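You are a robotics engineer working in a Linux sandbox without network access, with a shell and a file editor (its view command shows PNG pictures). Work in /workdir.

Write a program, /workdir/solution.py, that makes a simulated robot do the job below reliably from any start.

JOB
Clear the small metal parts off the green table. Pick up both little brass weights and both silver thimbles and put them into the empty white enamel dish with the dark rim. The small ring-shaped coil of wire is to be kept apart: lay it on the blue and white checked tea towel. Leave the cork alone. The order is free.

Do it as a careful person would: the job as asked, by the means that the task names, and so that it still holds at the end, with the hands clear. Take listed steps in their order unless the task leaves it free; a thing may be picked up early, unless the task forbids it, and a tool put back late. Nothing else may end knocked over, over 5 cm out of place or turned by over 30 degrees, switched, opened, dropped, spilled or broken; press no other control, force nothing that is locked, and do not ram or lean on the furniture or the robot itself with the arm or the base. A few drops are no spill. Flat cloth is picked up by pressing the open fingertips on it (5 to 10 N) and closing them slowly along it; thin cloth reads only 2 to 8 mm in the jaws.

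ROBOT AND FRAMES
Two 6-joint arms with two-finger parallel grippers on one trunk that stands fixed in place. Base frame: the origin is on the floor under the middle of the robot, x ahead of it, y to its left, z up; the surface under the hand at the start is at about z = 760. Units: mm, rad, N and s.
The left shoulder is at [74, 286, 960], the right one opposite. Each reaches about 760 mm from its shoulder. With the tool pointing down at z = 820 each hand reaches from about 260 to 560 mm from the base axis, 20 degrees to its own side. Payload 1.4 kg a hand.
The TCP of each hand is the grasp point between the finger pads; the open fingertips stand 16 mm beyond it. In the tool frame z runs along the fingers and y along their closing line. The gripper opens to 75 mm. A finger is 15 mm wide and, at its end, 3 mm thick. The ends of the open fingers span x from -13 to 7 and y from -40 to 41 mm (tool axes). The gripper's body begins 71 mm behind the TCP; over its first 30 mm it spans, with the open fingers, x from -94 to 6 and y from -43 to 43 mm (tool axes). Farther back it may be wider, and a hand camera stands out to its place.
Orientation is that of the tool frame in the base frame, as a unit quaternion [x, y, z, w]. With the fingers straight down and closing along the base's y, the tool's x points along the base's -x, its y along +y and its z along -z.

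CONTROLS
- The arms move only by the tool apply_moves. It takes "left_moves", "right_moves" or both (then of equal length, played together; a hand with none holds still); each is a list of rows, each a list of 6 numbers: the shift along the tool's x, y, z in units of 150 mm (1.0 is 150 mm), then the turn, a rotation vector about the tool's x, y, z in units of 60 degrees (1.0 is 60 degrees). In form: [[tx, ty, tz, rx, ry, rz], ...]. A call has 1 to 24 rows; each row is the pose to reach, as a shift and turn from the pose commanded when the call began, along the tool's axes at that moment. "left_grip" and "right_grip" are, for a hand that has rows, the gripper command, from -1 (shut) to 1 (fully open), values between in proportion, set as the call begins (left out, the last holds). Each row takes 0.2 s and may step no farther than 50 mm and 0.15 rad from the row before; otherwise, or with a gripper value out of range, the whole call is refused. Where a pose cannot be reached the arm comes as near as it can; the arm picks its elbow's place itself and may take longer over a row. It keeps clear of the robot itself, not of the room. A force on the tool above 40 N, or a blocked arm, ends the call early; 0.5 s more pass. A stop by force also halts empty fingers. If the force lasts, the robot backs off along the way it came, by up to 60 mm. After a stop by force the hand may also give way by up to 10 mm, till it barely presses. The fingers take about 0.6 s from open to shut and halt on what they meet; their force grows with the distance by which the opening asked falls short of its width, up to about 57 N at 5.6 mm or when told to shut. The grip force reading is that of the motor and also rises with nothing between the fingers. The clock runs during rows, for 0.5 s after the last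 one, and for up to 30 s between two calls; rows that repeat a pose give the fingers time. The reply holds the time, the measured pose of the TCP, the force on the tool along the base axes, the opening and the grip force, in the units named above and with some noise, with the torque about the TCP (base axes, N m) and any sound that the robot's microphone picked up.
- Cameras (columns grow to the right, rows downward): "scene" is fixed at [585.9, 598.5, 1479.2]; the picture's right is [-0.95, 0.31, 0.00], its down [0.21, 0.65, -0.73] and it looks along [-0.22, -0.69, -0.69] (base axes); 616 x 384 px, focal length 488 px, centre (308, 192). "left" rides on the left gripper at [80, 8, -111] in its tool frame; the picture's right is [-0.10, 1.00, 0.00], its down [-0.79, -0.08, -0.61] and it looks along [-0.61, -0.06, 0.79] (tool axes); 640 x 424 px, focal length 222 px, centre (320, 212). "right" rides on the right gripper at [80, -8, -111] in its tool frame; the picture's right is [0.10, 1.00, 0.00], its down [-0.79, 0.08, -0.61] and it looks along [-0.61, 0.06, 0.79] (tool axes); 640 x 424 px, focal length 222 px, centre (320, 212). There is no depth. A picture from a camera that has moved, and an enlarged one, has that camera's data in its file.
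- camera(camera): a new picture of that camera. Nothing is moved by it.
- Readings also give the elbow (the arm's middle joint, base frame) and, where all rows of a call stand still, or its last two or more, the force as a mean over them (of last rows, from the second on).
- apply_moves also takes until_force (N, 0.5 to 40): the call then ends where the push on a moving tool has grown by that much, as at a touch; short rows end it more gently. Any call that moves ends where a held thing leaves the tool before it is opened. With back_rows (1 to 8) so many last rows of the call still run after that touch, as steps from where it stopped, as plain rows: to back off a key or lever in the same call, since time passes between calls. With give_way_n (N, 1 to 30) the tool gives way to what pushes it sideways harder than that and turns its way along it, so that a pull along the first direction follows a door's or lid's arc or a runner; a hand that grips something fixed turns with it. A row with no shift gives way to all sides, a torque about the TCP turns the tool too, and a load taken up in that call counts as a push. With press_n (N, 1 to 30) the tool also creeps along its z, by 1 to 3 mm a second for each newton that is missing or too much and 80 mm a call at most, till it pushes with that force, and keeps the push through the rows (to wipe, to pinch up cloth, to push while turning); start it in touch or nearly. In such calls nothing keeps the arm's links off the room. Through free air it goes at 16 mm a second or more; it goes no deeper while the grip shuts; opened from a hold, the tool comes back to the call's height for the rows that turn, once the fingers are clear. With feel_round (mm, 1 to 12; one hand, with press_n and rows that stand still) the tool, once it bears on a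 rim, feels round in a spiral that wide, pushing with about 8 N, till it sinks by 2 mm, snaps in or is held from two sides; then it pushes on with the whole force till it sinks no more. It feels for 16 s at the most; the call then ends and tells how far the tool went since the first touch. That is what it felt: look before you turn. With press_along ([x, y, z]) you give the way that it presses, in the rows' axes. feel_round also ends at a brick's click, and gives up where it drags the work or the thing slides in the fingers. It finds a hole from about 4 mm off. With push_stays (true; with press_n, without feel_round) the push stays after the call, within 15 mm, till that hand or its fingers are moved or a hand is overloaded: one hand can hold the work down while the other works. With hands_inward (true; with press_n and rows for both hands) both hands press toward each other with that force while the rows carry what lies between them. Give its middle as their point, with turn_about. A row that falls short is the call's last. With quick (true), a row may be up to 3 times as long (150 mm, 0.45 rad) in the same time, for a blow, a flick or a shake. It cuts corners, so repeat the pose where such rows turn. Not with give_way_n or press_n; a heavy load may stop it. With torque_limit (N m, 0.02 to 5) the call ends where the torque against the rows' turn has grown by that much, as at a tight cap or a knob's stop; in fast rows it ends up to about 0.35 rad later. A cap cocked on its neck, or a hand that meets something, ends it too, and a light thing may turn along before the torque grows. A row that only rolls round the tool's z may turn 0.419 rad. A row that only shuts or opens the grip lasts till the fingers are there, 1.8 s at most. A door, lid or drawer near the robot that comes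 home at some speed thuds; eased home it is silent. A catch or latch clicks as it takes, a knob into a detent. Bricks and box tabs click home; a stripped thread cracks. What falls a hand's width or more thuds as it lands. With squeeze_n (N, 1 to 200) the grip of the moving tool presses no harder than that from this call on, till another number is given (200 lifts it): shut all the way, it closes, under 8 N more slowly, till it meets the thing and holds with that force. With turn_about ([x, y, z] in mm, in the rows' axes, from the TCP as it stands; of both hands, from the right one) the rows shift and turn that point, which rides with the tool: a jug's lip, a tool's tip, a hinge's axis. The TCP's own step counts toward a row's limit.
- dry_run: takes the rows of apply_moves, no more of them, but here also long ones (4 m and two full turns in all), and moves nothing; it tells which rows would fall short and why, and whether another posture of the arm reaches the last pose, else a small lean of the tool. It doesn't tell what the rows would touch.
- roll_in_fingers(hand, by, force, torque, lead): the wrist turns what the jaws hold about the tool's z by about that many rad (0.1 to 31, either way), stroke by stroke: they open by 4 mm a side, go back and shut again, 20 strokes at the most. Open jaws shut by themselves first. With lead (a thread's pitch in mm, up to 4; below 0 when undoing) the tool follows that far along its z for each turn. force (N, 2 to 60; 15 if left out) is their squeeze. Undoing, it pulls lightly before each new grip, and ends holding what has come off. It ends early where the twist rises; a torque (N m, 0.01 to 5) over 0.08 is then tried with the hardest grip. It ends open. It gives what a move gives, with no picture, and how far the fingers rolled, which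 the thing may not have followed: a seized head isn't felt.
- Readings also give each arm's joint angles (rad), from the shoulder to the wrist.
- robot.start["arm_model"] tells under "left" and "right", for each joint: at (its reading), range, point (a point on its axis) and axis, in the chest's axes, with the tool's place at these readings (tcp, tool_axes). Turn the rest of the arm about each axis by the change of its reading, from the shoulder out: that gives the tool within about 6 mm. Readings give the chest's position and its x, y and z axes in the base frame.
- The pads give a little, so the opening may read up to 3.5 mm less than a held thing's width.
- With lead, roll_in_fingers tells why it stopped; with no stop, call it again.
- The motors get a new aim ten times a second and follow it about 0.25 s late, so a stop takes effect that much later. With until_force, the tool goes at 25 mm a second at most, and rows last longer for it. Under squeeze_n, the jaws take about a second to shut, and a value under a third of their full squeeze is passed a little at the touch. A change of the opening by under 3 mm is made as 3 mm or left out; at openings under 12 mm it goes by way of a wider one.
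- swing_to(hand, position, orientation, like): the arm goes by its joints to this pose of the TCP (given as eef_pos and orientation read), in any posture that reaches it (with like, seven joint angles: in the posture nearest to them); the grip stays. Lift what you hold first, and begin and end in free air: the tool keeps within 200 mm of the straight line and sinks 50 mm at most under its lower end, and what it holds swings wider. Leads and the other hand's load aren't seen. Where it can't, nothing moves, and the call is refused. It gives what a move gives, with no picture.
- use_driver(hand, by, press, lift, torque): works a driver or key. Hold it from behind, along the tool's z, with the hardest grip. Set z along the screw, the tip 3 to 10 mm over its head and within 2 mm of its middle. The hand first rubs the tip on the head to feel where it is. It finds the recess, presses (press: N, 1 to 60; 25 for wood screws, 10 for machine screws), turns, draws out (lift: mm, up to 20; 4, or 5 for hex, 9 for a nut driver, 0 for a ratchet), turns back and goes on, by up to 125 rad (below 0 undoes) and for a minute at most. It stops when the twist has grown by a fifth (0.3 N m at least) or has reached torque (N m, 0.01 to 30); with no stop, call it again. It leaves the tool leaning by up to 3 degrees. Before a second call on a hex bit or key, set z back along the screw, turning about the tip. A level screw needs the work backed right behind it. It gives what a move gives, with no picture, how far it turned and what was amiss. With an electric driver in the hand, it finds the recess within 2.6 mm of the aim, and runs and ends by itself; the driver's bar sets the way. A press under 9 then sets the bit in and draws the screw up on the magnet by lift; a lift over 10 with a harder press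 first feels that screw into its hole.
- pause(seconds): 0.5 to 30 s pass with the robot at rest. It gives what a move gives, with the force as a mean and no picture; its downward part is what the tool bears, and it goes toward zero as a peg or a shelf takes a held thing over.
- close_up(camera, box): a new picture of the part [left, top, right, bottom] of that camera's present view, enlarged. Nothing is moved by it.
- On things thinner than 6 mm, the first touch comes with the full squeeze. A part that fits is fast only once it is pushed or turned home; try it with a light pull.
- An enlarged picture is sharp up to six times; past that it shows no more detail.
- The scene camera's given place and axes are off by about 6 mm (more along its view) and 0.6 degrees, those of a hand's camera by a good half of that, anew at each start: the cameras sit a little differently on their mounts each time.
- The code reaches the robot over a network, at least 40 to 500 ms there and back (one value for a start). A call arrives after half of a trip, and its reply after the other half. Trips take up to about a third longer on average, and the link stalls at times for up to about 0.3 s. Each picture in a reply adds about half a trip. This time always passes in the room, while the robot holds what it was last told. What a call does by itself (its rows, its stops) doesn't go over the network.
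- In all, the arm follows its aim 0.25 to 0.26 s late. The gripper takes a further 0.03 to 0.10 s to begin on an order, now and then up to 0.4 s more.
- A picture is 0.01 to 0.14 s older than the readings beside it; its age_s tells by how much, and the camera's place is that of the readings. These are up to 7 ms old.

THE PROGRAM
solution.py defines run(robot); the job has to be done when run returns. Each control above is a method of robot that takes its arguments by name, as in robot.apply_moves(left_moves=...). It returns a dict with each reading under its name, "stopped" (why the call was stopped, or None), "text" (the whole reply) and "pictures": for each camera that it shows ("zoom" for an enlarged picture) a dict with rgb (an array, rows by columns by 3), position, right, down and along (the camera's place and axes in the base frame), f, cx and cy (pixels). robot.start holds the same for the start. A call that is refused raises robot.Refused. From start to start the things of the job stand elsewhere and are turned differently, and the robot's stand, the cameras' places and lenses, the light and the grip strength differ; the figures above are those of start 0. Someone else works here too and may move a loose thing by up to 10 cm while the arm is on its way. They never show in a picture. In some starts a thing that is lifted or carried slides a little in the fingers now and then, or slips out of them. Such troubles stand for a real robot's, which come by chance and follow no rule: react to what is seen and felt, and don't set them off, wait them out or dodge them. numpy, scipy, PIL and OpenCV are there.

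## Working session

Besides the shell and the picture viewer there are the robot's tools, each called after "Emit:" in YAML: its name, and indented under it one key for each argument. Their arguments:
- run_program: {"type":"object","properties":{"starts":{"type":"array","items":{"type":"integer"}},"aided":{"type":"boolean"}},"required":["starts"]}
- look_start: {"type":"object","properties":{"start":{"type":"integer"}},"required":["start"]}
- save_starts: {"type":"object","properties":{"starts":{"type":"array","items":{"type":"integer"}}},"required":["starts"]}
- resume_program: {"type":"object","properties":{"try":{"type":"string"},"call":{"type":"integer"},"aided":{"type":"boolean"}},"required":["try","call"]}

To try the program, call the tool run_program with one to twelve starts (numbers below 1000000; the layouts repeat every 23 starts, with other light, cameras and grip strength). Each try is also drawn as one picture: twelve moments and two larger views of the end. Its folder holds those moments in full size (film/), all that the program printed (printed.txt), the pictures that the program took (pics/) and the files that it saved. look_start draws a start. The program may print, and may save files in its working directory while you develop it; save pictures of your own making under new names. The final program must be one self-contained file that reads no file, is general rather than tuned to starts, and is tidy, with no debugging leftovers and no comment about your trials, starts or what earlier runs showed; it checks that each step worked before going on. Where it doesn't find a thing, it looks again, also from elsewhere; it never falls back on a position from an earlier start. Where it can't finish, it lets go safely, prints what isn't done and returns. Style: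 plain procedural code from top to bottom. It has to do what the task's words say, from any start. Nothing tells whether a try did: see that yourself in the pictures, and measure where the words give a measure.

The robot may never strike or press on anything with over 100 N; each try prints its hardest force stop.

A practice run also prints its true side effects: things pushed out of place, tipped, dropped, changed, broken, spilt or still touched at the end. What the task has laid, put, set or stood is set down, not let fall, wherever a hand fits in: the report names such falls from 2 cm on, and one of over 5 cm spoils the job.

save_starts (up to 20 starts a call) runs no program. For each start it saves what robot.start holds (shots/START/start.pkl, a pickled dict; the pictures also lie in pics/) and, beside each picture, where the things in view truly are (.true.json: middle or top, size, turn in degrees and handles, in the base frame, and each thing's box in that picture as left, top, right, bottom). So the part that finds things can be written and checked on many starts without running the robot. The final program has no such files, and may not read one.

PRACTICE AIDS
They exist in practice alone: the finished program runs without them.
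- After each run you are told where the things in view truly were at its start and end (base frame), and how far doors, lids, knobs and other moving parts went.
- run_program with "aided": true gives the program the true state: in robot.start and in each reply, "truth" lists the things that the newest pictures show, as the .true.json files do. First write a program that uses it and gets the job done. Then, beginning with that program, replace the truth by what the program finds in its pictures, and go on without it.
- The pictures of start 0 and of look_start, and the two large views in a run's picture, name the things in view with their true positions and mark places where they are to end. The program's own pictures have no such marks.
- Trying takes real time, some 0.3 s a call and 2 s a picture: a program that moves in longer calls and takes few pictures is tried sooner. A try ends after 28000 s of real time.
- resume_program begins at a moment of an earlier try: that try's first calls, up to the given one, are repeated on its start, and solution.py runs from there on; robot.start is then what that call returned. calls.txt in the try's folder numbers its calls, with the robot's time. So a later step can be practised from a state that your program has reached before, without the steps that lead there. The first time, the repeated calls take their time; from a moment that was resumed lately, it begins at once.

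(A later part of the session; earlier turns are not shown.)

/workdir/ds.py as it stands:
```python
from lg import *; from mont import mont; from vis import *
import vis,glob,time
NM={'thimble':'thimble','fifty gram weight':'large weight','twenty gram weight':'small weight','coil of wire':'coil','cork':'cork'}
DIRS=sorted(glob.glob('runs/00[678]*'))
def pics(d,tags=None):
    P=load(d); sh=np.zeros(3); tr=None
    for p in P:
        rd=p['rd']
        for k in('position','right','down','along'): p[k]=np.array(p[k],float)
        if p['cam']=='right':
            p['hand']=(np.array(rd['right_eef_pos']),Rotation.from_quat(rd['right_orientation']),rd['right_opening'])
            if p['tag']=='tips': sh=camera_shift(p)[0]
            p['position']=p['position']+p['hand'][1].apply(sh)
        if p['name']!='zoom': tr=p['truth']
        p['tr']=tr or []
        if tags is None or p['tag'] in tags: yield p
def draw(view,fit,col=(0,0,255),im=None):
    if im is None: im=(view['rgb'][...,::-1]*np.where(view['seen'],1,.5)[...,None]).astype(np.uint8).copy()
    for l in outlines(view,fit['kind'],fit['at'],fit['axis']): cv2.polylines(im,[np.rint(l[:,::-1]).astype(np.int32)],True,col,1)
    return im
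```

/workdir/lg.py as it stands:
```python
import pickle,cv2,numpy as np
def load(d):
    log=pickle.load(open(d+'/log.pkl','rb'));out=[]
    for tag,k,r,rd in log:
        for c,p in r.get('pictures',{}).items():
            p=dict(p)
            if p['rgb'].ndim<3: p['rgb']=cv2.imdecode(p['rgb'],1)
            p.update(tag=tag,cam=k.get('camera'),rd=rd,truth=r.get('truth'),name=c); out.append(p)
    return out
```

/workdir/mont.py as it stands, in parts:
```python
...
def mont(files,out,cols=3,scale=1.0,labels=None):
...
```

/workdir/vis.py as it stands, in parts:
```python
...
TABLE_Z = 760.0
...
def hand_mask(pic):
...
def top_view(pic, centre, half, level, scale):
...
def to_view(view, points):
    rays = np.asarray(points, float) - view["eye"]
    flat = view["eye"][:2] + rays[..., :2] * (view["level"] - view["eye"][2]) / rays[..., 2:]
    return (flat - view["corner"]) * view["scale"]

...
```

View /workdir/my/s1.png

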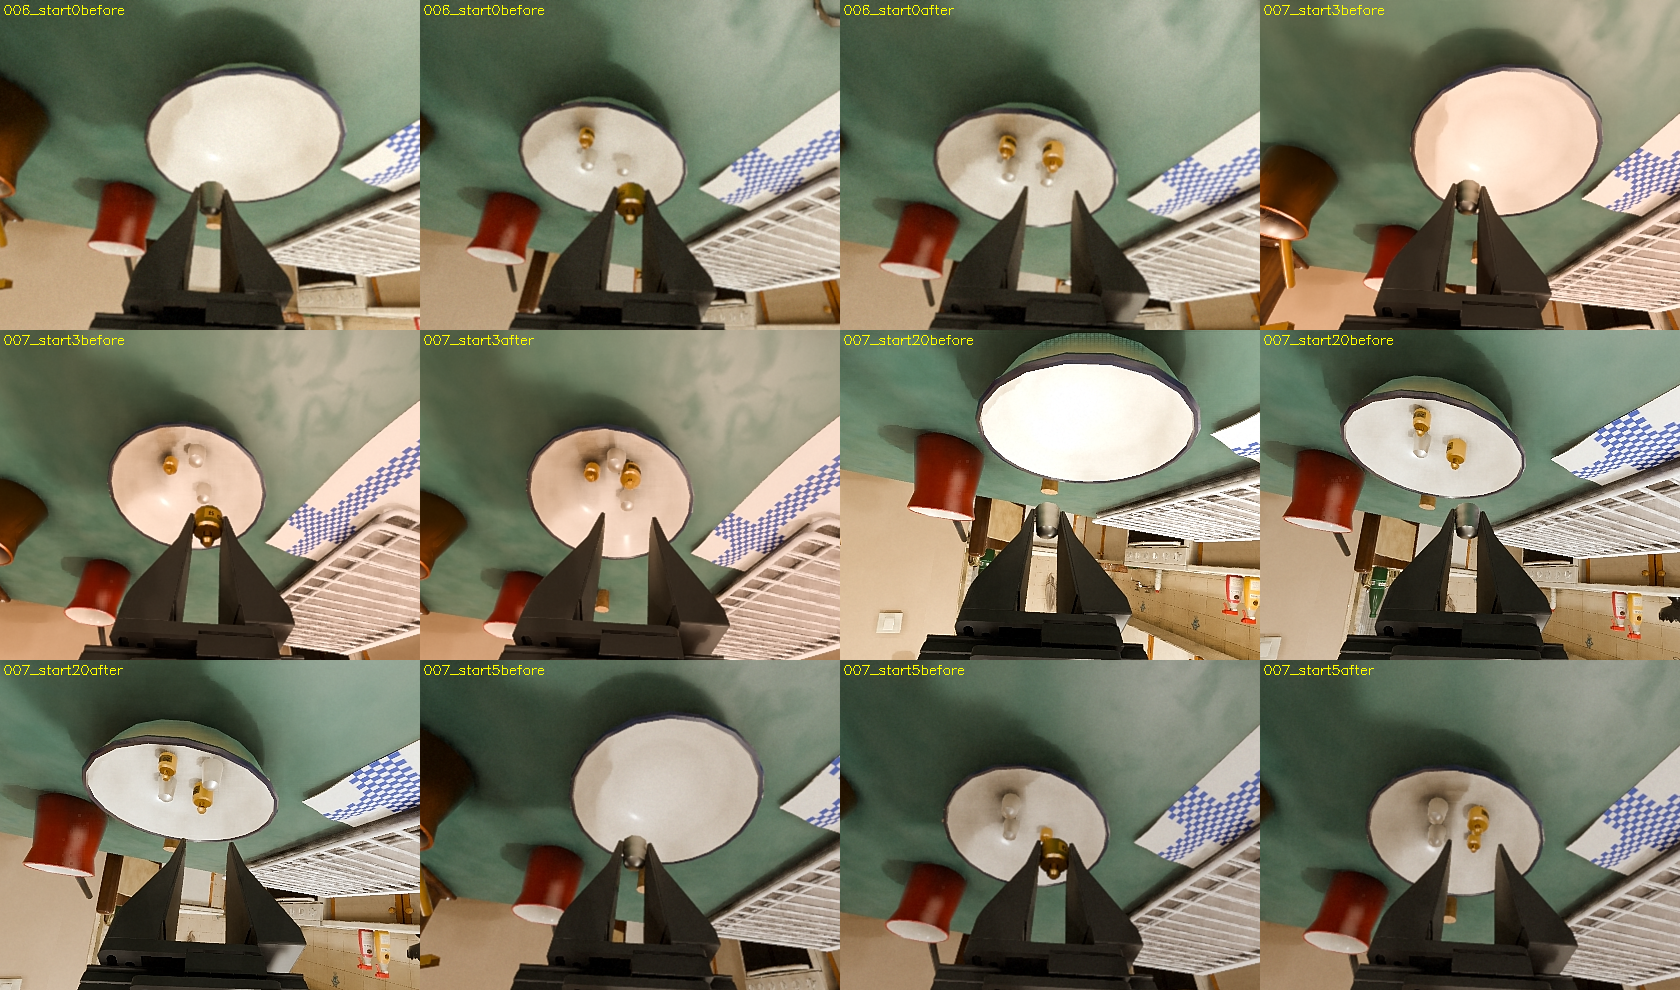

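```bash
cd /workdir && cat >> vis.py <<'E'

from scipy.optimize import least_squares
RIM_Z = TABLE_Z + 40
RIM_RADIUS = 71.0
def fit_rim(pic, points):
    """Fit the dish's rim, a nearly level circle of known size, to points in a picture."""
    axes = np.c_[pic["right"], pic["down"], pic["along"]]
    rays = np.c_[(points - (pic["cx"], pic["cy"])) / pic["f"], np.ones(len(points))]
    ray = axes @ rays.mean(0)
    if ray[2] > -0.1: return None
    guess = pic["position"] + ray * (RIM_Z - pic["position"][2]) / ray[2]
    size = np.linalg.norm(points - points.mean(0), axis=1).mean() / pic["f"]
    slack = 0.04 * np.linalg.norm(guess - pic["position"]) if "hand" in pic else 10

    def misfit(p):
        plane = np.c_[(RIM_RADIUS, 0, RIM_RADIUS * p[3]), (0, RIM_RADIUS, RIM_RADIUS * p[4]), p[:3] - pic["position"]]
        back = np.linalg.inv(axes.T @ plane)
        normals = rays @ back.T @ np.diag([1, 1, -1]) @ back
        distances = (normals * rays).sum(1) / (2 * np.linalg.norm(normals[:, :2], axis=1))
        return np.r_[distances / (0.012 * size), (p[2] - RIM_Z) / slack, p[3:] / 0.05]

    fit = least_squares(misfit, np.r_[guess, 0, 0], loss="cauchy", x_scale=(10, 10, 10, 0.05, 0.05), max_nfev=40)
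    return fit.x, np.abs(fit.fun[:-3]) < 2.5, np.linalg.norm(fit.fun[-3:])

def find_dish(pic,dbg=None):
    white = cv2.GaussianBlur(pic["rgb"].min(2), (0, 0), 0.7)
    hidden = cv2.dilate(np.pad(hand_mask(pic)[1:-1, 1:-1], 1, constant_values=1), np.ones((5, 5), np.uint8))
    best, most = None, 0.55
    for level in (80, 105, 130, 160, 190):
        for contour in cv2.findContours((white > level).astype(np.uint8), cv2.RETR_LIST, cv2.CHAIN_APPROX_NONE)[0]:
            if cv2.contourArea(contour) < 0.004 * pic["f"] ** 2:
                continue
            points = contour[::len(contour) // 120 + 1, 0]
            points = points[hidden[points[:, 1], points[:, 0]] == 0] + 0.5
            if len(points)<25: continue
            f = fit_rim(pic, points)
            if f is None: continue
            x, on_rim, doubt = f
            rays = np.c_[(points[on_rim] - (pic["cx"], pic["cy"])) / pic["f"], np.ones(on_rim.sum())] @ np.array([pic["right"], pic["down"], pic["along"]])
            normal = np.array([-x[3], -x[4], 1])
            spokes = pic["position"] - x[:3] + rays * ((x[:3] - pic["position"]) @ normal / (rays @ normal))[:, None]
            covered = len(set(np.arctan2(spokes[:, 1], spokes[:, 0]) // (np.pi / 12))) / 24
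            quality = min(covered, on_rim.mean()+0.2) - 0.1 * max(0, doubt - 2)
            if dbg is not None: dbg.append((quality,covered,on_rim.mean(),doubt,x))
            if quality > most:
                best, most = x, quality
    return best,most
E
cat > t4.py <<'E'
from ds import *
import pickle
from multiprocessing import Pool
cv2.setNumThreads(1)
def work(d):
    out=[]
    for p in pics(d,('survey','before','after','final','scene','hover1')):
        t0=time.time(); dbg=[]; x,q=find_dish(p,dbg); tr=[t['centre'] for t in p['tr'] if t['name']=='nut dish']
        oth=max([g[0] for g in dbg if x is None or np.linalg.norm(g[4][:2]-x[:2])>40],default=0)
        out.append((d,p['tag'],x,q,tr[0] if tr else None,oth,time.time()-t0,cv2.resize(p['rgb'][...,::-1],(240,159))))
    return out
if __name__=='__main__':
    o=sum(Pool(2).map(work,DIRS),[]); pickle.dump(o,open('my/d.pkl','wb'))
    for tag in('scene','survey','hover1','before','after','final'):
        s=[a for a in o if a[1]==tag]; g=[a for a in s if a[2] is not None and a[4]]
        e=np.array([np.r_[a[2][:2]-a[4][:2],a[2][2]-800] for a in g])
        print(tag,len(s),'vis',sum(a[4] is not None for a in s),'found',sum(a[2] is not None for a in s),'err',e.mean(0).round(1),e.std(0).round(1),np.abs(e).max(0).round(0),'q',np.percentile([a[3] for a in g],[0,10,50]).round(2),'other',round(max(a[5] for a in s),2),'t',round(np.mean([a[6] for a in s]),2))
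    b=[a for a in o if a[1]!='hover1' and a[4] and(a[2] is None or np.linalg.norm(a[2][:2]-a[4][:2])>45 or a[3]<.7)]
    mont([a[7] for a in b],'my/s1.png',8,1,[f'{a[0][9:]} {a[1]} {a[3]:.2f} {a[5]:.2f}' for a in b])
E
python t4.py
```

```text
scene 12 vis 12 found 11 err [2.1 7.8 7.8] [ 7.3 10.6  8.7] [16. 29. 19.] q [1. 1. 1.] other 0.4 t 0.64
survey 42 vis 42 found 34 err [  68.4 -149.9  -17.7] [152.1 326.9  46.6] [513. 915. 158.] q [0.58 0.64 0.92] other 0.79 t 1.19
hover1 104 vis 104 found 46 err [ 175.7 -208.1  -19.6] [279.2 362.4  33.4] [ 773. 1428.   83.] q [0.55 0.58 0.75] other 0.83 t 0.81
before 46 vis 46 found 37 err [ 59.9 -14.3  -1.4] [168.3  50.9  13.2] [571. 207.  42.] q [0.56 0.79 0.88] other 0.92 t 1.25
after 46 vis 46 found 34 err [1.6 2.9 3.5] [2.5 3.8 4.8] [ 8. 15. 16.] q [0.77 0.79 0.88] other 0.92 t 1.22
final 12 vis 12 found 10 err [ 38.1 -78.4  -2.9] [116.5 242.1  18.8] [387. 804.  53.] q [0.65 0.67 0.85] other 0.64 t 1.35
```

View /workdir/my/s1.png

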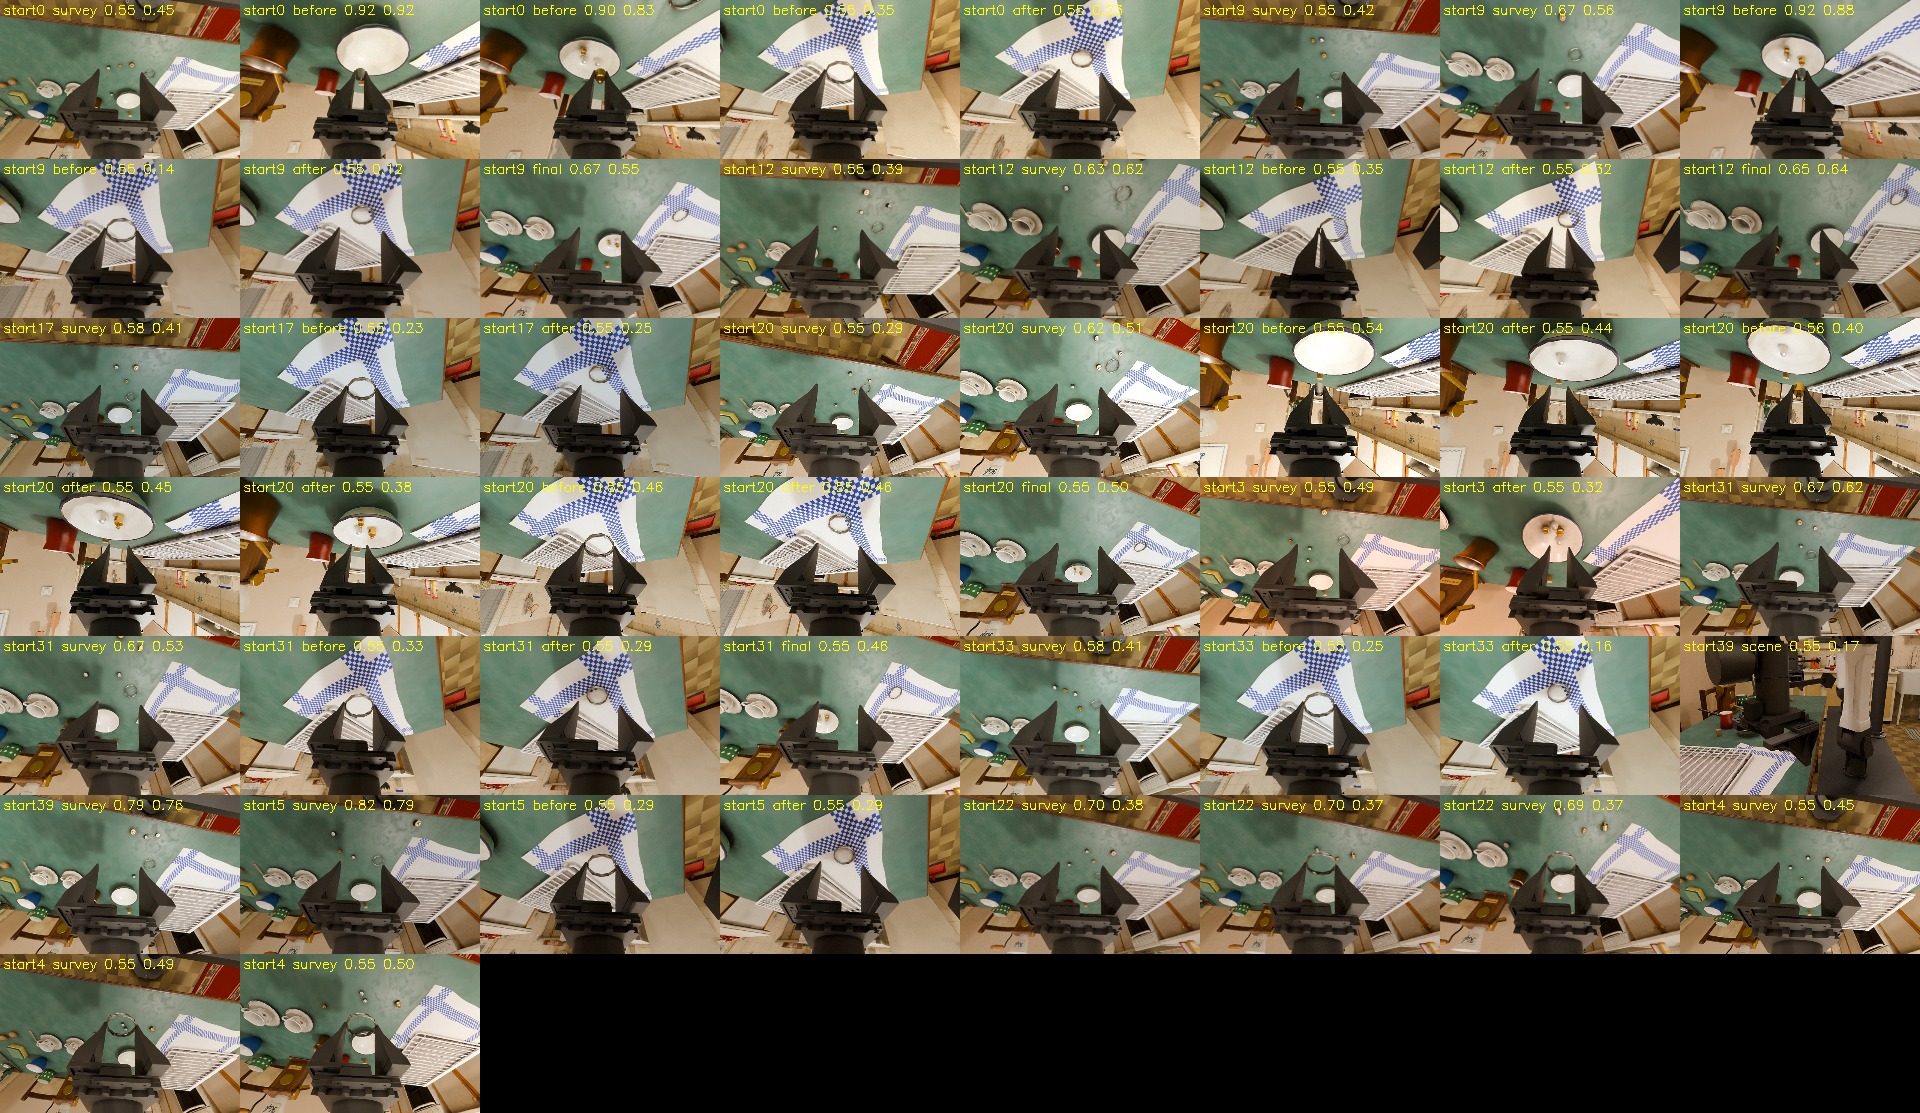

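```bash
cd /workdir && python - <<'E'
s=open('vis.py').read()
a=s.index('def fit_rim')
s=s[:a]+'''def rays_through(pic, pixels):
    return np.c_[(pixels - (pic["cx"], pic["cy"])) / pic["f"], np.ones(len(pixels))] @ np.array([pic["right"], pic["down"], pic["along"]])

def fit_rim(pic, pixels, guess):
    """Fit a nearly level circle of the dish's size to the pixels; returns its centre and how well it fits."""
    eye, rays = pic["position"], rays_through(pic, pixels)
    size = np.linalg.norm(rays - rays.mean(0), axis=1).mean()
    slack = 3 + 0.04 * np.linalg.norm(guess - eye) if "hand" in pic else 4

    def to_circle(p):
        return np.linalg.inv(np.c_[RIM_RADIUS * np.array([(1, 0), (0, 1), p[3:]]), p[:3] - eye]).T

    def misfit(p):
        normals = rays @ to_circle(p) * (1, 1, -1) @ to_circle(p).T
        distances = (normals * rays).sum(1) / (2 * np.linalg.norm(np.cross(normals, pic["along"]), axis=1))
        return np.r_[distances / (0.015 * size), (p[2] - RIM_Z) / slack, p[3:] / 0.06]

    p = np.r_[guess, 0, 0]
    for loss in ("soft_l1", "cauchy"):
        p = least_squares(misfit, p, loss=loss, x_scale=(10, 10, 10, 0.05, 0.05), max_nfev=30).x
    on_rim = np.abs(misfit(p)[:-3]) < 2.5
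    spokes = (rays @ to_circle(p))[on_rim]
    covered = len(set(np.arctan2(spokes[:, 1], spokes[:, 0]) // (np.pi / 12))) / 24
    return p[:3], min(covered, on_rim.mean() + 0.2) - 0.1 * max(0, np.linalg.norm(misfit(p)[-3:]) - 2.5), (covered,on_rim.mean(),misfit(p)[-3:].round(1))

def find_dish(pic,dbg=None):
    white = cv2.GaussianBlur(pic["rgb"].min(2), (0, 0), 0.7)
    darkest = cv2.erode(pic["rgb"].max(2), np.ones((7, 7), np.uint8))
    hidden = cv2.dilate(np.pad(hand_mask(pic)[1:-1, 1:-1], 1, constant_values=1), np.ones((5, 5), np.uint8))
    best, most = None, 0.55
    for level in (80, 105, 130, 160, 190):
        for contour in cv2.findContours((white > level).astype(np.uint8), cv2.RETR_LIST, cv2.CHAIN_APPROX_NONE)[0]:
            columns, rows = contour[::len(contour) // 120 + 1, 0].T
            pixels = np.c_[columns, rows][hidden[rows, columns] == 0] + 0.5
            if len(pixels) < 40 or cv2.contourArea(contour) < 0.004 * pic["f"] ** 2:
                continue
            ray = rays_through(pic, pixels).mean(0)
            guess = pic["position"] + ray * (RIM_Z - pic["position"][2]) / min(ray[2], -1e-3)
            if np.linalg.norm(guess[:2]-(60,-300))>900: continue
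            x, quality, info = fit_rim(pic, pixels, guess)
            dark=np.median(darkest[rows, columns])/np.median(cv2.dilate(white,np.ones((7,7),np.uint8))[rows,columns])
            if dbg is not None: dbg.append((quality,info,dark,level,x))
            if quality > most:
                best, most = x, quality
    return best,most
'''
open('vis.py','w').write(s)
s=open('t4.py').read()
s=s.replace("(240,159))))","(240,159)),max(dbg,key=lambda g:g[0],default=None)))")
s=s[:s.index("    b=[a for")]+'''    for a in o:
        if a[1]!='hover1' and a[4] and a[8] and a[8][0]>.45 and (a[2] is None or np.linalg.norm(a[2][:2]-a[4][:2])>35 or a[3]<.7): print(a[0][9:],a[1],round(a[8][0],2),np.round(a[8][1][:2],2),a[8][1][2],round(a[8][2],2),a[8][3],(a[8][4]-a[4]).round())
    print(np.percentile([a[8][2] for a in o if a[2] is not None and a[4] and np.linalg.norm(a[2][:2]-a[4][:2])<35],[0,50,90,100]))
'''
open('t4.py','w').write(s)
E
python t4.py
```

```text
scene 12 vis 12 found 11 err [1.2 5.1 3.6] [6.9 9.6 5.8] [16. 29. 10.] q [0.99 1.   1.  ] other 0.27 t 1.1
survey 42 vis 42 found 36 err [  64.5 -156.   -21.8] [143.1 324.6  51.5] [426. 929. 162.] q [0.57 0.6  0.93] other 0.87 t 1.92
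hover1 104 vis 104 found 34 err [ 142.8 -131.1  -24.2] [246.7 271.8  36.6] [ 682. 1084.  123.] q [0.62 0.67 0.85] other 0.79 t 1.37
before 46 vis 46 found 32 err [-2.8  9.3  7.3] [17.  23.4 14.4] [ 80. 110.  64.] q [0.58 0.79 0.88] other 0.51 t 2.33
after 46 vis 46 found 29 err [ 3.  21.3  6.8] [14.3 76.4 10.1] [ 72. 413.  53.] q [0.56 0.79 0.88] other 0.72 t 2.29
final 12 vis 12 found 9 err [-0.9  2.2  3.1] [5.2 8.4 9.2] [ 8. 18. 17.] q [0.67 0.73 0.88] other 0.63 t 2.22
start0 survey 0.66 [0.67 0.81] [-2.5  0.1  0.6] 0.42 105 [ 386. -770.  -73.]
start9 survey 0.67 [0.67 1.  ] [ 0.4 -0.4  0.6] 0.3 130 [-12.   8.  26.]
start9 before 0.59 [0.75 0.54] [ 3.7  1.3 -0.1] 0.65 160 [-53.  85.  83.]
start9 after 0.59 [0.75 0.49] [3.2 1.4 0.5] 0.7 160 [-28. 106.  72.]
start9 after 0.52 [0.67 0.47] [3.3 2.1 0.8] 0.45 130 [-45. 129.  72.]
start9 final 0.67 [0.67 1.  ] [-0.3 -0.1  0.7] 0.3 160 [ 0. 12. 14.]
start12 survey 0.5 [0.75 0.54] [-2.9  2.4 -3. ] 0.49 80 [  44. -538.  -46.]
start12 final 0.51 [0.71 0.53] [-2.9  2.2 -2.6] 0.48 80 [  36. -530.  -44.]
start17 survey 0.58 [0.58 1.  ] [-0.2 -0.8 -0.4] 0.26 105 [-11.  12.  15.]
start17 after 0.56 [0.71 0.64] [ 0.7 -0.  -3.9] 0.46 190 [ 72. 413.  36.]
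start20 survey 0.62 [0.62 1.  ] [-0.5 -1.3 -0.7] 0.23 130 [ -7. -27.  10.]
start20 before 0.51 [0.62 0.51] [ 3.6 -0.5 -0.6] 0.52 190 [-88.  88.  75.]
start20 after 0.46 [0.62 0.31] [ 2.  -0.7 -2.1] 0.44 190 [ 14. 228.  53.]
start20 before 0.58 [0.71 0.47] [3.3 0.3 0.1] 0.41 160 [-80. 110.  75.]
start20 before 0.48 [0.54 0.28] [-1.2 -0.6 -1.8] 0.25 190 [  8. 476.  -6.]
start20 final 0.5 [0.71 0.61] [-3.4  2.  -2.3] 0.21 105 [ -29. -397.  -53.]
start3 survey 0.48 [0.75 0.67] [-3.3  3.1 -2.6] 0.49 105 [  40. -515.  -71.]
start31 survey 0.67 [0.67 1.  ] [ 0.6  0.7 -0.4] 0.33 105 [ 4.  1. 31.]
start31 final 0.52 [0.54 0.95] [-2.6  0.3 -0.9] 0.5 105 [  33. -485.  -45.]
start33 survey 0.58 [0.58 1.  ] [ 0.1 -0.7 -0.3] 0.38 130 [-12.  -3.  20.]
start39 survey 0.87 [1.   0.93] [-3.5  1.1  0.9] 0.36 130 [ 385. -843. -107.]
start5 survey 0.91 [1.   0.87] [-3.3  0.5  0.5] 0.33 80 [ 394. -831. -101.]
start22 survey 0.79 [1.   0.94] [-4.5 -0.9 -0.1] 0.4 105 [ 354. -915. -139.]
start22 survey 0.78 [1.   0.96] [-4.6 -0.9 -0.1] 0.39 105 [ 352. -929. -143.]
start22 survey 0.67 [0.67 0.88] [-0.4 -1.6  0.2] 0.31 130 [-13. -20.  11.]
start4 survey 0.57 [0.62 0.82] [-3.   0.2  0.9] 0.32 130 [ 426. -834.  -92.]
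start4 survey 0.57 [0.83 0.63] [-3.4  3.  -2.2] 0.4 80 [  34. -525.  -68.]
start4 survey 0.62 [0.62 0.63] [-0.6 -0.6  2.2] 0.29 105 [36.  4.  7.]
[0.03608247 0.31441464 0.40967863 0.48730964]
```

```bash
cd /workdir && cat > t2.py <<'E'
from ds import *
ims=[]
for d,k in [(DIRS[4],0),(DIRS[1],6),(DIRS[5],1)]:
    p=list(pics(d,('before','after')))[k]
    dbg=[]; find_dish(p,dbg); print([(round(g[0],2),g[3],g[4].round()) for g in dbg],p['position'])
    white = cv2.GaussianBlur(p["rgb"].min(2), (0, 0), 0.7); im=p['rgb'][...,::-1].copy()
    for l,c in((105,(0,0,255)),(160,(255,0,0))): cv2.drawContours(im,cv2.findContours((white>l).astype(np.uint8),cv2.RETR_LIST,cv2.CHAIN_APPROX_NONE)[0],-1,c)
    im[hand_mask(p)>0,1]=150
    ims.append(im[:260,150:560])
mont(ims,'my/s1.png',3,1.5)
E
python t2.py
```

```text
[(np.float64(-0.18), 80, array([ 795., -385.,  804.])), (np.float64(-0.52), 80, array([672., -75., 799.])), (np.float64(-1.97), 80, array([ 398., -250.,  990.])), (np.float64(-0.08), 80, array([810., -30., 827.])), (np.float64(-0.13), 105, array([ 870., -401.,  794.])), (0.33, 105, array([ 687., -128.,  797.])), (np.float64(-0.53), 105, array([ 796., -386.,  803.])), (np.float64(-0.4), 105, array([ 928., -307.,  796.])), (np.float64(-0.52), 105, array([666., -81., 802.])), (0.08, 105, array([ 575., -128.,  800.])), (np.float64(-0.59), 105, array([823., 104., 838.])), (np.float64(0.35), 130, array([778., -87., 807.])), (np.float64(-1.89), 130, array([ 1757., -1168.,   448.])), (np.float64(-4.24), 130, array([-396., -353., 1165.])), (np.float64(-0.6), 130, array([-361.,   54.,  812.])), (np.float64(-0.77), 130, array([ 485., -148.,  873.])), (0.08, 160, array([615., -13., 804.])), (np.float64(0.22), 160, array([724.,  59., 790.])), (np.float64(-0.29), 160, array([ 790.,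 -429.,  795.])), (np.float64(-1.39), 160, array([ 614., -103.,  733.])), (0.08, 160, array([ 629., -118.,  802.])), (np.float64(-0.72), 160, array([ 400., -249.,  975.])), (np.float64(0.06), 190, array([704., 246., 812.])), (np.float64(-0.27), 190, array([738.,  85., 800.])), (np.float64(-0.24), 190, array([677., 136., 806.])), (np.float64(-0.13), 190, array([676.,  18., 802.])), (np.float64(-0.13), 190, array([652.,   7., 804.])), (0.12, 190, array([590.,  22., 797.])), (np.float64(0.22), 190, array([684.,  24., 801.])), (np.float64(-0.17), 190, array([ 771., -422.,  799.])), (np.float64(-0.24), 190, array([655., -24., 799.])), (np.float64(-0.62), 190, array([675., -58., 802.])), (np.float64(-0.72), 190, array([ 399., -250.,  976.]))] [ 544.67777795 -186.9260122   884.87479211]
[(np.float64(-0.15), 80, array([1204., -696.,  637.])), (np.float64(-1.68), 80, array([502., -70., 800.])), (0.12, 80, array([541., -73., 803.])), (np.float64(0.34), 80, array([ 642., -193.,  854.])), (np.float64(-1.44), 80, array([614.,  78., 801.])), (np.float64(-0.13), 80, array([ 443., -205.,  849.])), (np.float64(-0.14), 105, array([ 792., -380.,  803.])), (np.float64(-1.77), 105, array([434., -34., 777.])), (np.float64(-0.59), 105, array([599., -25., 801.])), (np.float64(-0.19), 105, array([559., -74., 801.])), (0.88, 105, array([ 603., -111.,  800.])), (np.float64(-1.07), 105, array([537.,  22., 860.])), (np.float64(-0.26), 130, array([554.,  27., 801.])), (np.float64(-0.67), 130, array([515., 131., 799.])), (np.float64(-0.41), 130, array([490.,  86., 800.])), (np.float64(-0.28), 130, array([ 773., -443.,  803.])), (np.float64(-0.93), 130, array([583., -97., 800.])), (np.float64(-0.44), 130, array([524., -80., 799.])), (0.88, 130, array([ 604., -111.,  800.])), (np.float64(0.15), 130, array([539.,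   9., 863.])), (np.float64(-0.8), 130, array([ 402., -112.,  837.])), (np.float64(-0.01), 160, array([569., 262., 804.])), (np.float64(-0.15), 160, array([773., 914., 649.])), (np.float64(0.07), 160, array([705., 239., 800.])), (np.float64(0.08), 160, array([569., 347., 799.])), (np.float64(-0.0), 160, array([853., 393., 708.])), (np.float64(-0.77), 160, array([525., 191., 723.])), (np.float64(-0.43), 160, array([564.,  38., 803.])), (np.float64(-0.49), 160, array([ 403., -180.,  899.])), (np.float64(-0.47), 160, array([505., 111., 803.])), (np.float64(-0.32), 160, array([ 401., -105.,  885.])), (np.float64(-0.25), 160, array([ 780., -450.,  786.])), (np.float64(-0.52), 160, array([510.,  69., 800.])), (np.float64(0.49), 160, array([543.,  17., 865.])), (np.float64(-0.86), 160, array([545., -48., 800.])), (np.float64(-0.74), 160, array([312., 127., 739.])), (np.float64(-0.72), 160, array([342., 114., 800.])), (np.float64(0.0), 160, array([ 523., -115.,  841.])), (np.float64(-1.38), 160, array([613.,  77., 751.])), (np.float64(-0.4), 160, array([ 509., -162.,  881.])), (np.float64(-0.31), 160, array([ 506., -151.,  871.])), (0.25, 160, array([482., -86., 812.])), (np.float64(-0.32), 190, array([599., -22., 800.])), (np.float64(-0.14), 190, array([570., 128., 800.])), (np.float64(-0.48), 190, array([584., -98., 792.])), (np.float64(-0.44), 190, array([312., 171., 782.])), (np.float64(-1.42), 190, array([ 715., -111.,  723.])), (np.float64(-2.2), 190, array([ 287., -218.,  971.])), (np.float64(-0.62), 190, array([ 577., -177.,  810.])), (np.float64(-7.54), 190, array([ 668., -689.,   88.])), (np.float64(-0.01), 190, array([504., -94., 802.]))] [ 448.93534534 -162.45223534  921.94955448]
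[(np.float64(-0.27), 80, array([ 718., -117.,  799.])), (np.float64(0.23), 80, array([ 492., -388.,  864.])), (np.float64(-2.89), 80, array([ 453., -227.,  801.])), (np.float64(-0.62), 80, array([ 728., -291.,  781.])), (np.float64(-0.08), 105, array([ 835., -454.,  810.])), (np.float64(-1.22), 105, array([498., -67., 801.])), (np.float64(-0.62), 105, array([503., 116., 775.])), (0.79, 105, array([ 561., -187.,  809.])), (0.42, 105, array([ 587., -507.,  775.])), (np.float64(-2.47), 105, array([ 549., -373.,  679.])), (np.float64(-4.85), 105, array([  33., -595., 1220.])), (np.float64(0.19), 130, array([ 816., -513.,  798.])), (np.float64(-1.97), 130, array([-147.,  613., 1146.])), (0.79, 130, array([ 561., -187.,  808.])), (np.float64(-0.43), 130, array([ 445., -612.,  790.])), (np.float64(-0.86), 130, array([ 331., -177.,  948.])), (np.float64(-0.99), 130, array([ 327., -183.,  879.])), (np.float64(0.03), 160, array([735., 173., 803.])), (np.float64(0.22), 160, array([652., 403., 796.])), (np.float64(0.11), 160, array([723., 199., 796.])), (np.float64(0.32), 160, array([695., 300., 815.])), (np.float64(-0.26), 160, array([514.,  -4., 858.])), (np.float64(-0.03), 160, array([1395., -726.,  651.])), (np.float64(-0.38), 160, array([ 458., -218.,  881.])), (np.float64(-0.24), 160, array([623., 153., 788.])), (np.float64(-0.49), 160, array([578.,  89., 800.])), (np.float64(-0.21), 160, array([542.,   4., 803.])), (np.float64(-1.12), 160, array([522., 130., 805.])), (np.float64(-0.39), 160, array([543., 122., 769.])), (np.float64(-0.2), 160, array([613., 185., 803.])), (np.float64(-2.97), 160, array([891., -94., 447.])), (np.float64(-1.07), 160, array([ 517., -648.,  890.])), (np.float64(-0.69), 160, array([ 440., -117.,  799.])), (np.float64(-1.55), 160, array([455., -35.,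 802.])), (np.float64(-0.06), 160, array([456., -98., 802.])), (np.float64(-6.3), 160, array([  605., -1091.,  1561.])), (0.12, 160, array([464., -94., 802.])), (np.float64(-0.03), 160, array([448., -86., 826.])), (0.04, 160, array([ 328., -181.,  798.])), (np.float64(0.06), 190, array([551.,  61., 816.])), (np.float64(-0.31), 190, array([585., -61., 800.])), (np.float64(-0.86), 190, array([507.,  73., 787.])), (np.float64(-2.8), 190, array([1308.,  188.,  799.])), (np.float64(-1.24), 190, array([513., 133., 799.])), (np.float64(-0.85), 190, array([ 383., -193.,  896.]))] [ 376.0005915  -233.42249632  925.37639487]
```

View /workdir/my/s1.png

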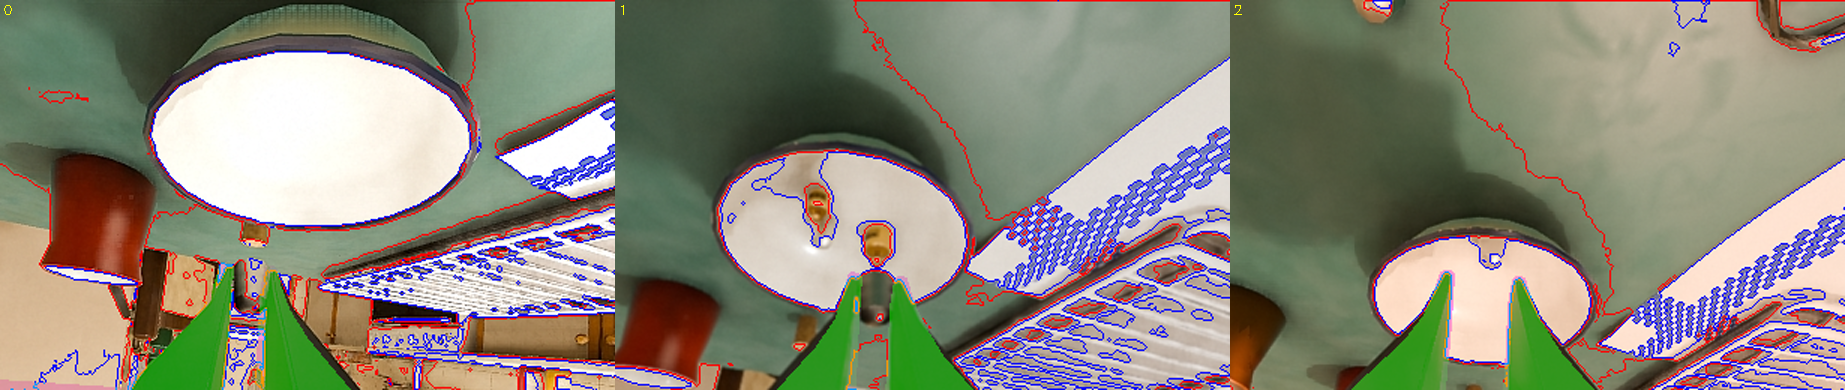

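```bash
cd /workdir && python - <<'E'
s=open('vis.py').read()
a=s.index('def rays_through')
s=s[:a]+'''def rays_through(pic, pixels):
    rays = np.c_[(pixels - (pic["cx"], pic["cy"])) / pic["f"], np.ones(len(pixels))]
    return rays @ np.array([pic["right"], pic["down"], pic["along"]])

def fit_rim(pic, pixels):
    """Fit a nearly level circle of the dish's size to the pixels; returns its centre and how well it fits."""
    eye, rays = pic["position"], rays_through(pic, pixels)
    rays /= np.linalg.norm(rays, axis=1, keepdims=True)
    width = np.linalg.norm(rays[:, None] - rays, axis=2)
    middle = rays[list(np.unravel_index(width.argmax(), width.shape))].sum(0)
    guess = eye + middle / np.linalg.norm(middle) * 2 * RIM_RADIUS / width.max()
    slack = 3 + 0.04 * np.linalg.norm(guess - eye) if "hand" in pic else 3
    if abs(guess[2] - RIM_Z) > 0.2 * np.linalg.norm(guess - eye) or np.linalg.norm(guess[:2]-(60,-300))>850:
        return guess, 0, None

    def in_plane(p):
        hits = rays @ np.linalg.inv(np.c_[RIM_RADIUS * np.array([(1, 0), (0, 1), p[3:]]), p[:3] - eye]).T
        return np.arctan2(hits[:, 1], hits[:, 0]), np.hypot(hits[:, 0], hits[:, 1]) - hits[:, 2]

    def misfit(p):
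        return np.r_[in_plane(p)[1] / np.hypot(*steep.T) / (0.008 * width.max()), (p[2] - RIM_Z) / slack, p[3:] / 0.06]

    p = np.r_[guess, 0, 0]
    for loss in ("soft_l1", "cauchy"):
        angle = in_plane(p)[0]
        dip = (eye[2] - p[2]) / np.linalg.norm(eye - p[:3])
        angle -= np.arctan2(*(p[:2] - eye[:2])[::-1])
        steep = np.c_[np.cos(angle) / max(dip, 0.2), np.sin(angle)] / RIM_RADIUS
        p = least_squares(misfit, p, loss=loss, x_scale=(10, 10, 10, 0.05, 0.05), max_nfev=30).x
    on_rim = np.abs(misfit(p)[:-3]) < 2.5
    covered = len(set(in_plane(p)[0][on_rim] // (np.pi / 9))) / 18
    return p[:3], min(covered, on_rim.mean() + 0.1) - 0.15 * max(0, np.linalg.norm(misfit(p)[-3:]) - 2.5), (covered,on_rim.mean(),misfit(p)[-3:].round(1))

def find_dish(pic,dbg=None):
    white = cv2.GaussianBlur(pic["rgb"].min(2), (0, 0), 0.7)
    darkest = cv2.erode(pic["rgb"].max(2), np.ones((7, 7), np.uint8))
    hidden = cv2.dilate(np.pad(hand_mask(pic)[1:-1, 1:-1], 1, constant_values=1), np.ones((5, 5), np.uint8))
    best, most = None, 0.6
    for level in (80, 105, 130, 160, 190):
        for contour in cv2.findContours((white > level).astype(np.uint8), cv2.RETR_LIST, cv2.CHAIN_APPROX_NONE)[0]:
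            hull = cv2.convexHull(contour)
            if -cv2.contourArea(contour, oriented=True) < max(0.004 * pic["f"] ** 2, 0.65 * cv2.contourArea(hull)):
                continue
            pixels = np.array([(column, row) for column, row in contour[::len(contour) // 150 + 1, 0].tolist()
                               if not hidden[row, column] and cv2.pointPolygonTest(hull, (column, row), True) < 2])
            if len(pixels) < 30:
                continue
            x, quality, info = fit_rim(pic, pixels + 0.5)
            columns,rows=pixels.T
            dark=np.median(darkest[rows, columns])/np.median(cv2.dilate(white,np.ones((7,7),np.uint8))[rows,columns])
            if dbg is not None and info: dbg.append((quality,info,dark,level,x))
            if quality > most:
                best, most = x, quality
    return best,most
'''
open('vis.py','w').write(s)
s=open('t4.py').read()
s=s.replace("if a[1]!='hover1' and a[4] and a[8] and a[8][0]>.45 and","if a[4] and a[8] and a[8][0]>.5 and")
open('t4.py','w').write(s)
E
python t4.py
```

```text
scene 12 vis 12 found 11 err [0.5 2.3 0.3] [7.1 6.3 5.3] [16. 17. 10.] q [0.87 0.9  1.  ] other 0 t 0.11
survey 42 vis 42 found 27 err [-0.8  1.1  3.3] [ 6.9 10.6  8.3] [15. 27. 18.] q [0.61 0.7  1.  ] other 0.7 t 0.12
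hover1 104 vis 104 found 35 err [ -1.7 -28.5  -3.1] [ 13.1 102.2  13.5] [ 61. 450.  49.] q [0.61 0.61 0.78] other 0.69 t 0.1
before 46 vis 46 found 38 err [1.3 2.7 2.1] [2.6 3.9 5.3] [ 9. 14. 15.] q [0.78 0.83 0.89] other 0.26 t 0.09
after 46 vis 46 found 38 err [1.6 2.8 2.7] [2.2 3.7 5.3] [ 8. 15. 16.] q [0.83 0.89 0.94] other 0.62 t 0.11
final 12 vis 12 found 9 err [-1.2  2.1  3.3] [5.6 8.1 8.8] [ 8. 18. 17.] q [0.67 0.8  0.89] other 0.78 t 0.14
start9 hover1 0.61 [0.61 0.98] [ 0.1 -0.1  0.6] 0.38 130 [-4. 15. 21.]
start9 final 0.67 [0.67 1.  ] [ 0.2 -0.2  0.6] 0.32 130 [-8.  9. 24.]
start12 survey 0.51 [0.72 0.79] [-1.4  0.4 -3.7] 0.37 80 [  21. -515.  -17.]
start12 hover1 0.57 [0.83 1.  ] [-3.9  1.6 -0.1] 0.67 160 [ 292. -493. -101.]
start17 survey 0.56 [0.56 1.  ] [-0.1 -0.6 -0.3] 0.24 105 [-11.  12.  16.]
start20 survey 0.53 [0.67 0.91] [-1.6  1.2 -2.7] 0.14 130 [ -37. -551.  -36.]
start20 survey 0.67 [0.67 1.  ] [-0.4 -1.2 -0.7] 0.21 130 [ -6. -27.  10.]
start20 hover1 0.61 [0.61 0.96] [-0.1 -0.7 -0.1] 0.21 130 [-14. -23.  16.]
start20 final 0.56 [0.83 0.85] [-2.9  1.8 -2.6] 0.18 130 [ -25. -402.  -60.]
start31 survey 0.67 [0.67 1.  ] [ 0.5  0.8 -0.4] 0.31 105 [ 4.  1. 30.]
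start31 hover1 0.56 [0.56 0.95] [1.  0.6 0.2] 0.31 105 [-15.  14.  44.]
start31 final 0.55 [0.83 0.8 ] [-2.3  2.7 -2.6] 0.28 105 [  37. -320.  -43.]
start33 survey 0.58 [0.83 0.89] [-1.8  2.  -3.2] 0.32 105 [  38. -510.  -41.]
start33 hover1 0.61 [0.61 1.  ] [ 0.3 -0.1  0.1] 0.31 105 [-6.  2. 25.]
start39 survey 0.56 [0.56 1.  ] [0.9 0.1 0.6] 0.26 130 [11. -1. 39.]
start39 hover1 0.67 [0.67 1.  ] [0.6 0.3 1.5] 0.31 130 [-13.  -2.  32.]
start39 hover1 0.67 [0.67 0.83] [0.2 1.  1.7] 0.27 105 [-4.  4. 23.]
start39 hover1 0.67 [0.67 0.78] [0.2 0.9 1.7] 0.26 105 [-3.  3. 23.]
start5 survey 0.61 [0.61 1.  ] [ 0.2 -0.4  0.4] 0.25 105 [-5. 10. 25.]
start22 survey 0.54 [0.83 0.83] [-3.   1.4 -3. ] 0.41 105 [ -36. -575.  -81.]
start22 hover1 0.61 [0.61 0.93] [-0.3 -1.   0.4] 0.4 105 [  7. -13.  12.]
start22 hover1 0.67 [0.67 0.97] [-0.9 -1.2 -0.4] 0.4 105 [-11. -26.   3.]
start22 hover1 0.56 [0.56 0.85] [-0.8 -1.1  0.3] 0.43 160 [  1. -15.   2.]
start22 survey 0.56 [0.78 0.82] [-2.7  1.1 -2.6] 0.39 105 [ -48. -570.  -72.]
start4 survey 0.53 [0.83 0.8 ] [-2.7  2.6 -2.6] 0.32 105 [  39. -531.  -71.]
start4 hover1 0.61 [0.61 0.9 ] [-1.9  0.6  1.6] 0.57 130 [  61. -450.  -30.]
start4 hover1 0.61 [0.61 0.95] [0.3 0.2 0.9] 0.32 105 [-15.   9.  27.]
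start4 hover1 0.72 [0.72 0.8 ] [-1.1 -1.   1. ] 0.75 130 [  -7. -432.  -13.]
start4 survey 0.51 [0.83 0.82] [-2.8  2.7 -2.5] 0.33 105 [  39. -531.  -74.]
start4 survey 0.56 [0.56 0.98] [0.5 0.5 0.7] 0.3 105 [ 1.  2. 30.]
[0.03608247 0.31669982 0.40704664 0.48730964]
```

```bash
cd /workdir && cat > t2.py <<'E'
from ds import *
ims=[]
for d in [DIRS[0],DIRS[2],DIRS[4],DIRS[5],DIRS[8]]:
    P=list(pics(d,('scene','survey','before')))
    T=[t for p in P for t in p['tr'] if t['name']=='tea towel'][0]
    for p in (P[0],P[2],P[-1]):
        v=top_view(p,(480,130),230,762,.8); im=(v['rgb'][...,::-1]*v['seen'][...,None]).astype(np.uint8).copy()
        cv2.polylines(im,[np.rint(to_view(v,T['corners'])[:,::-1]).astype(np.int32)],True,(0,0,255))
        cv2.circle(im,np.rint(to_view(v,T['centre'])[::-1]).astype(int).tolist(),3,(0,0,255),-1)
        cv2.circle(im,np.rint(to_view(v,[60,-300,762])[::-1]).astype(int).tolist(),int(600*.8),(0,255,255))
        ims.append(im)
ims=ims[0::3]+ims[1::3]+ims[2::3]
mont(ims,'my/s1.png',5,1)
E
python t2.py
```

```text
(no output)
```

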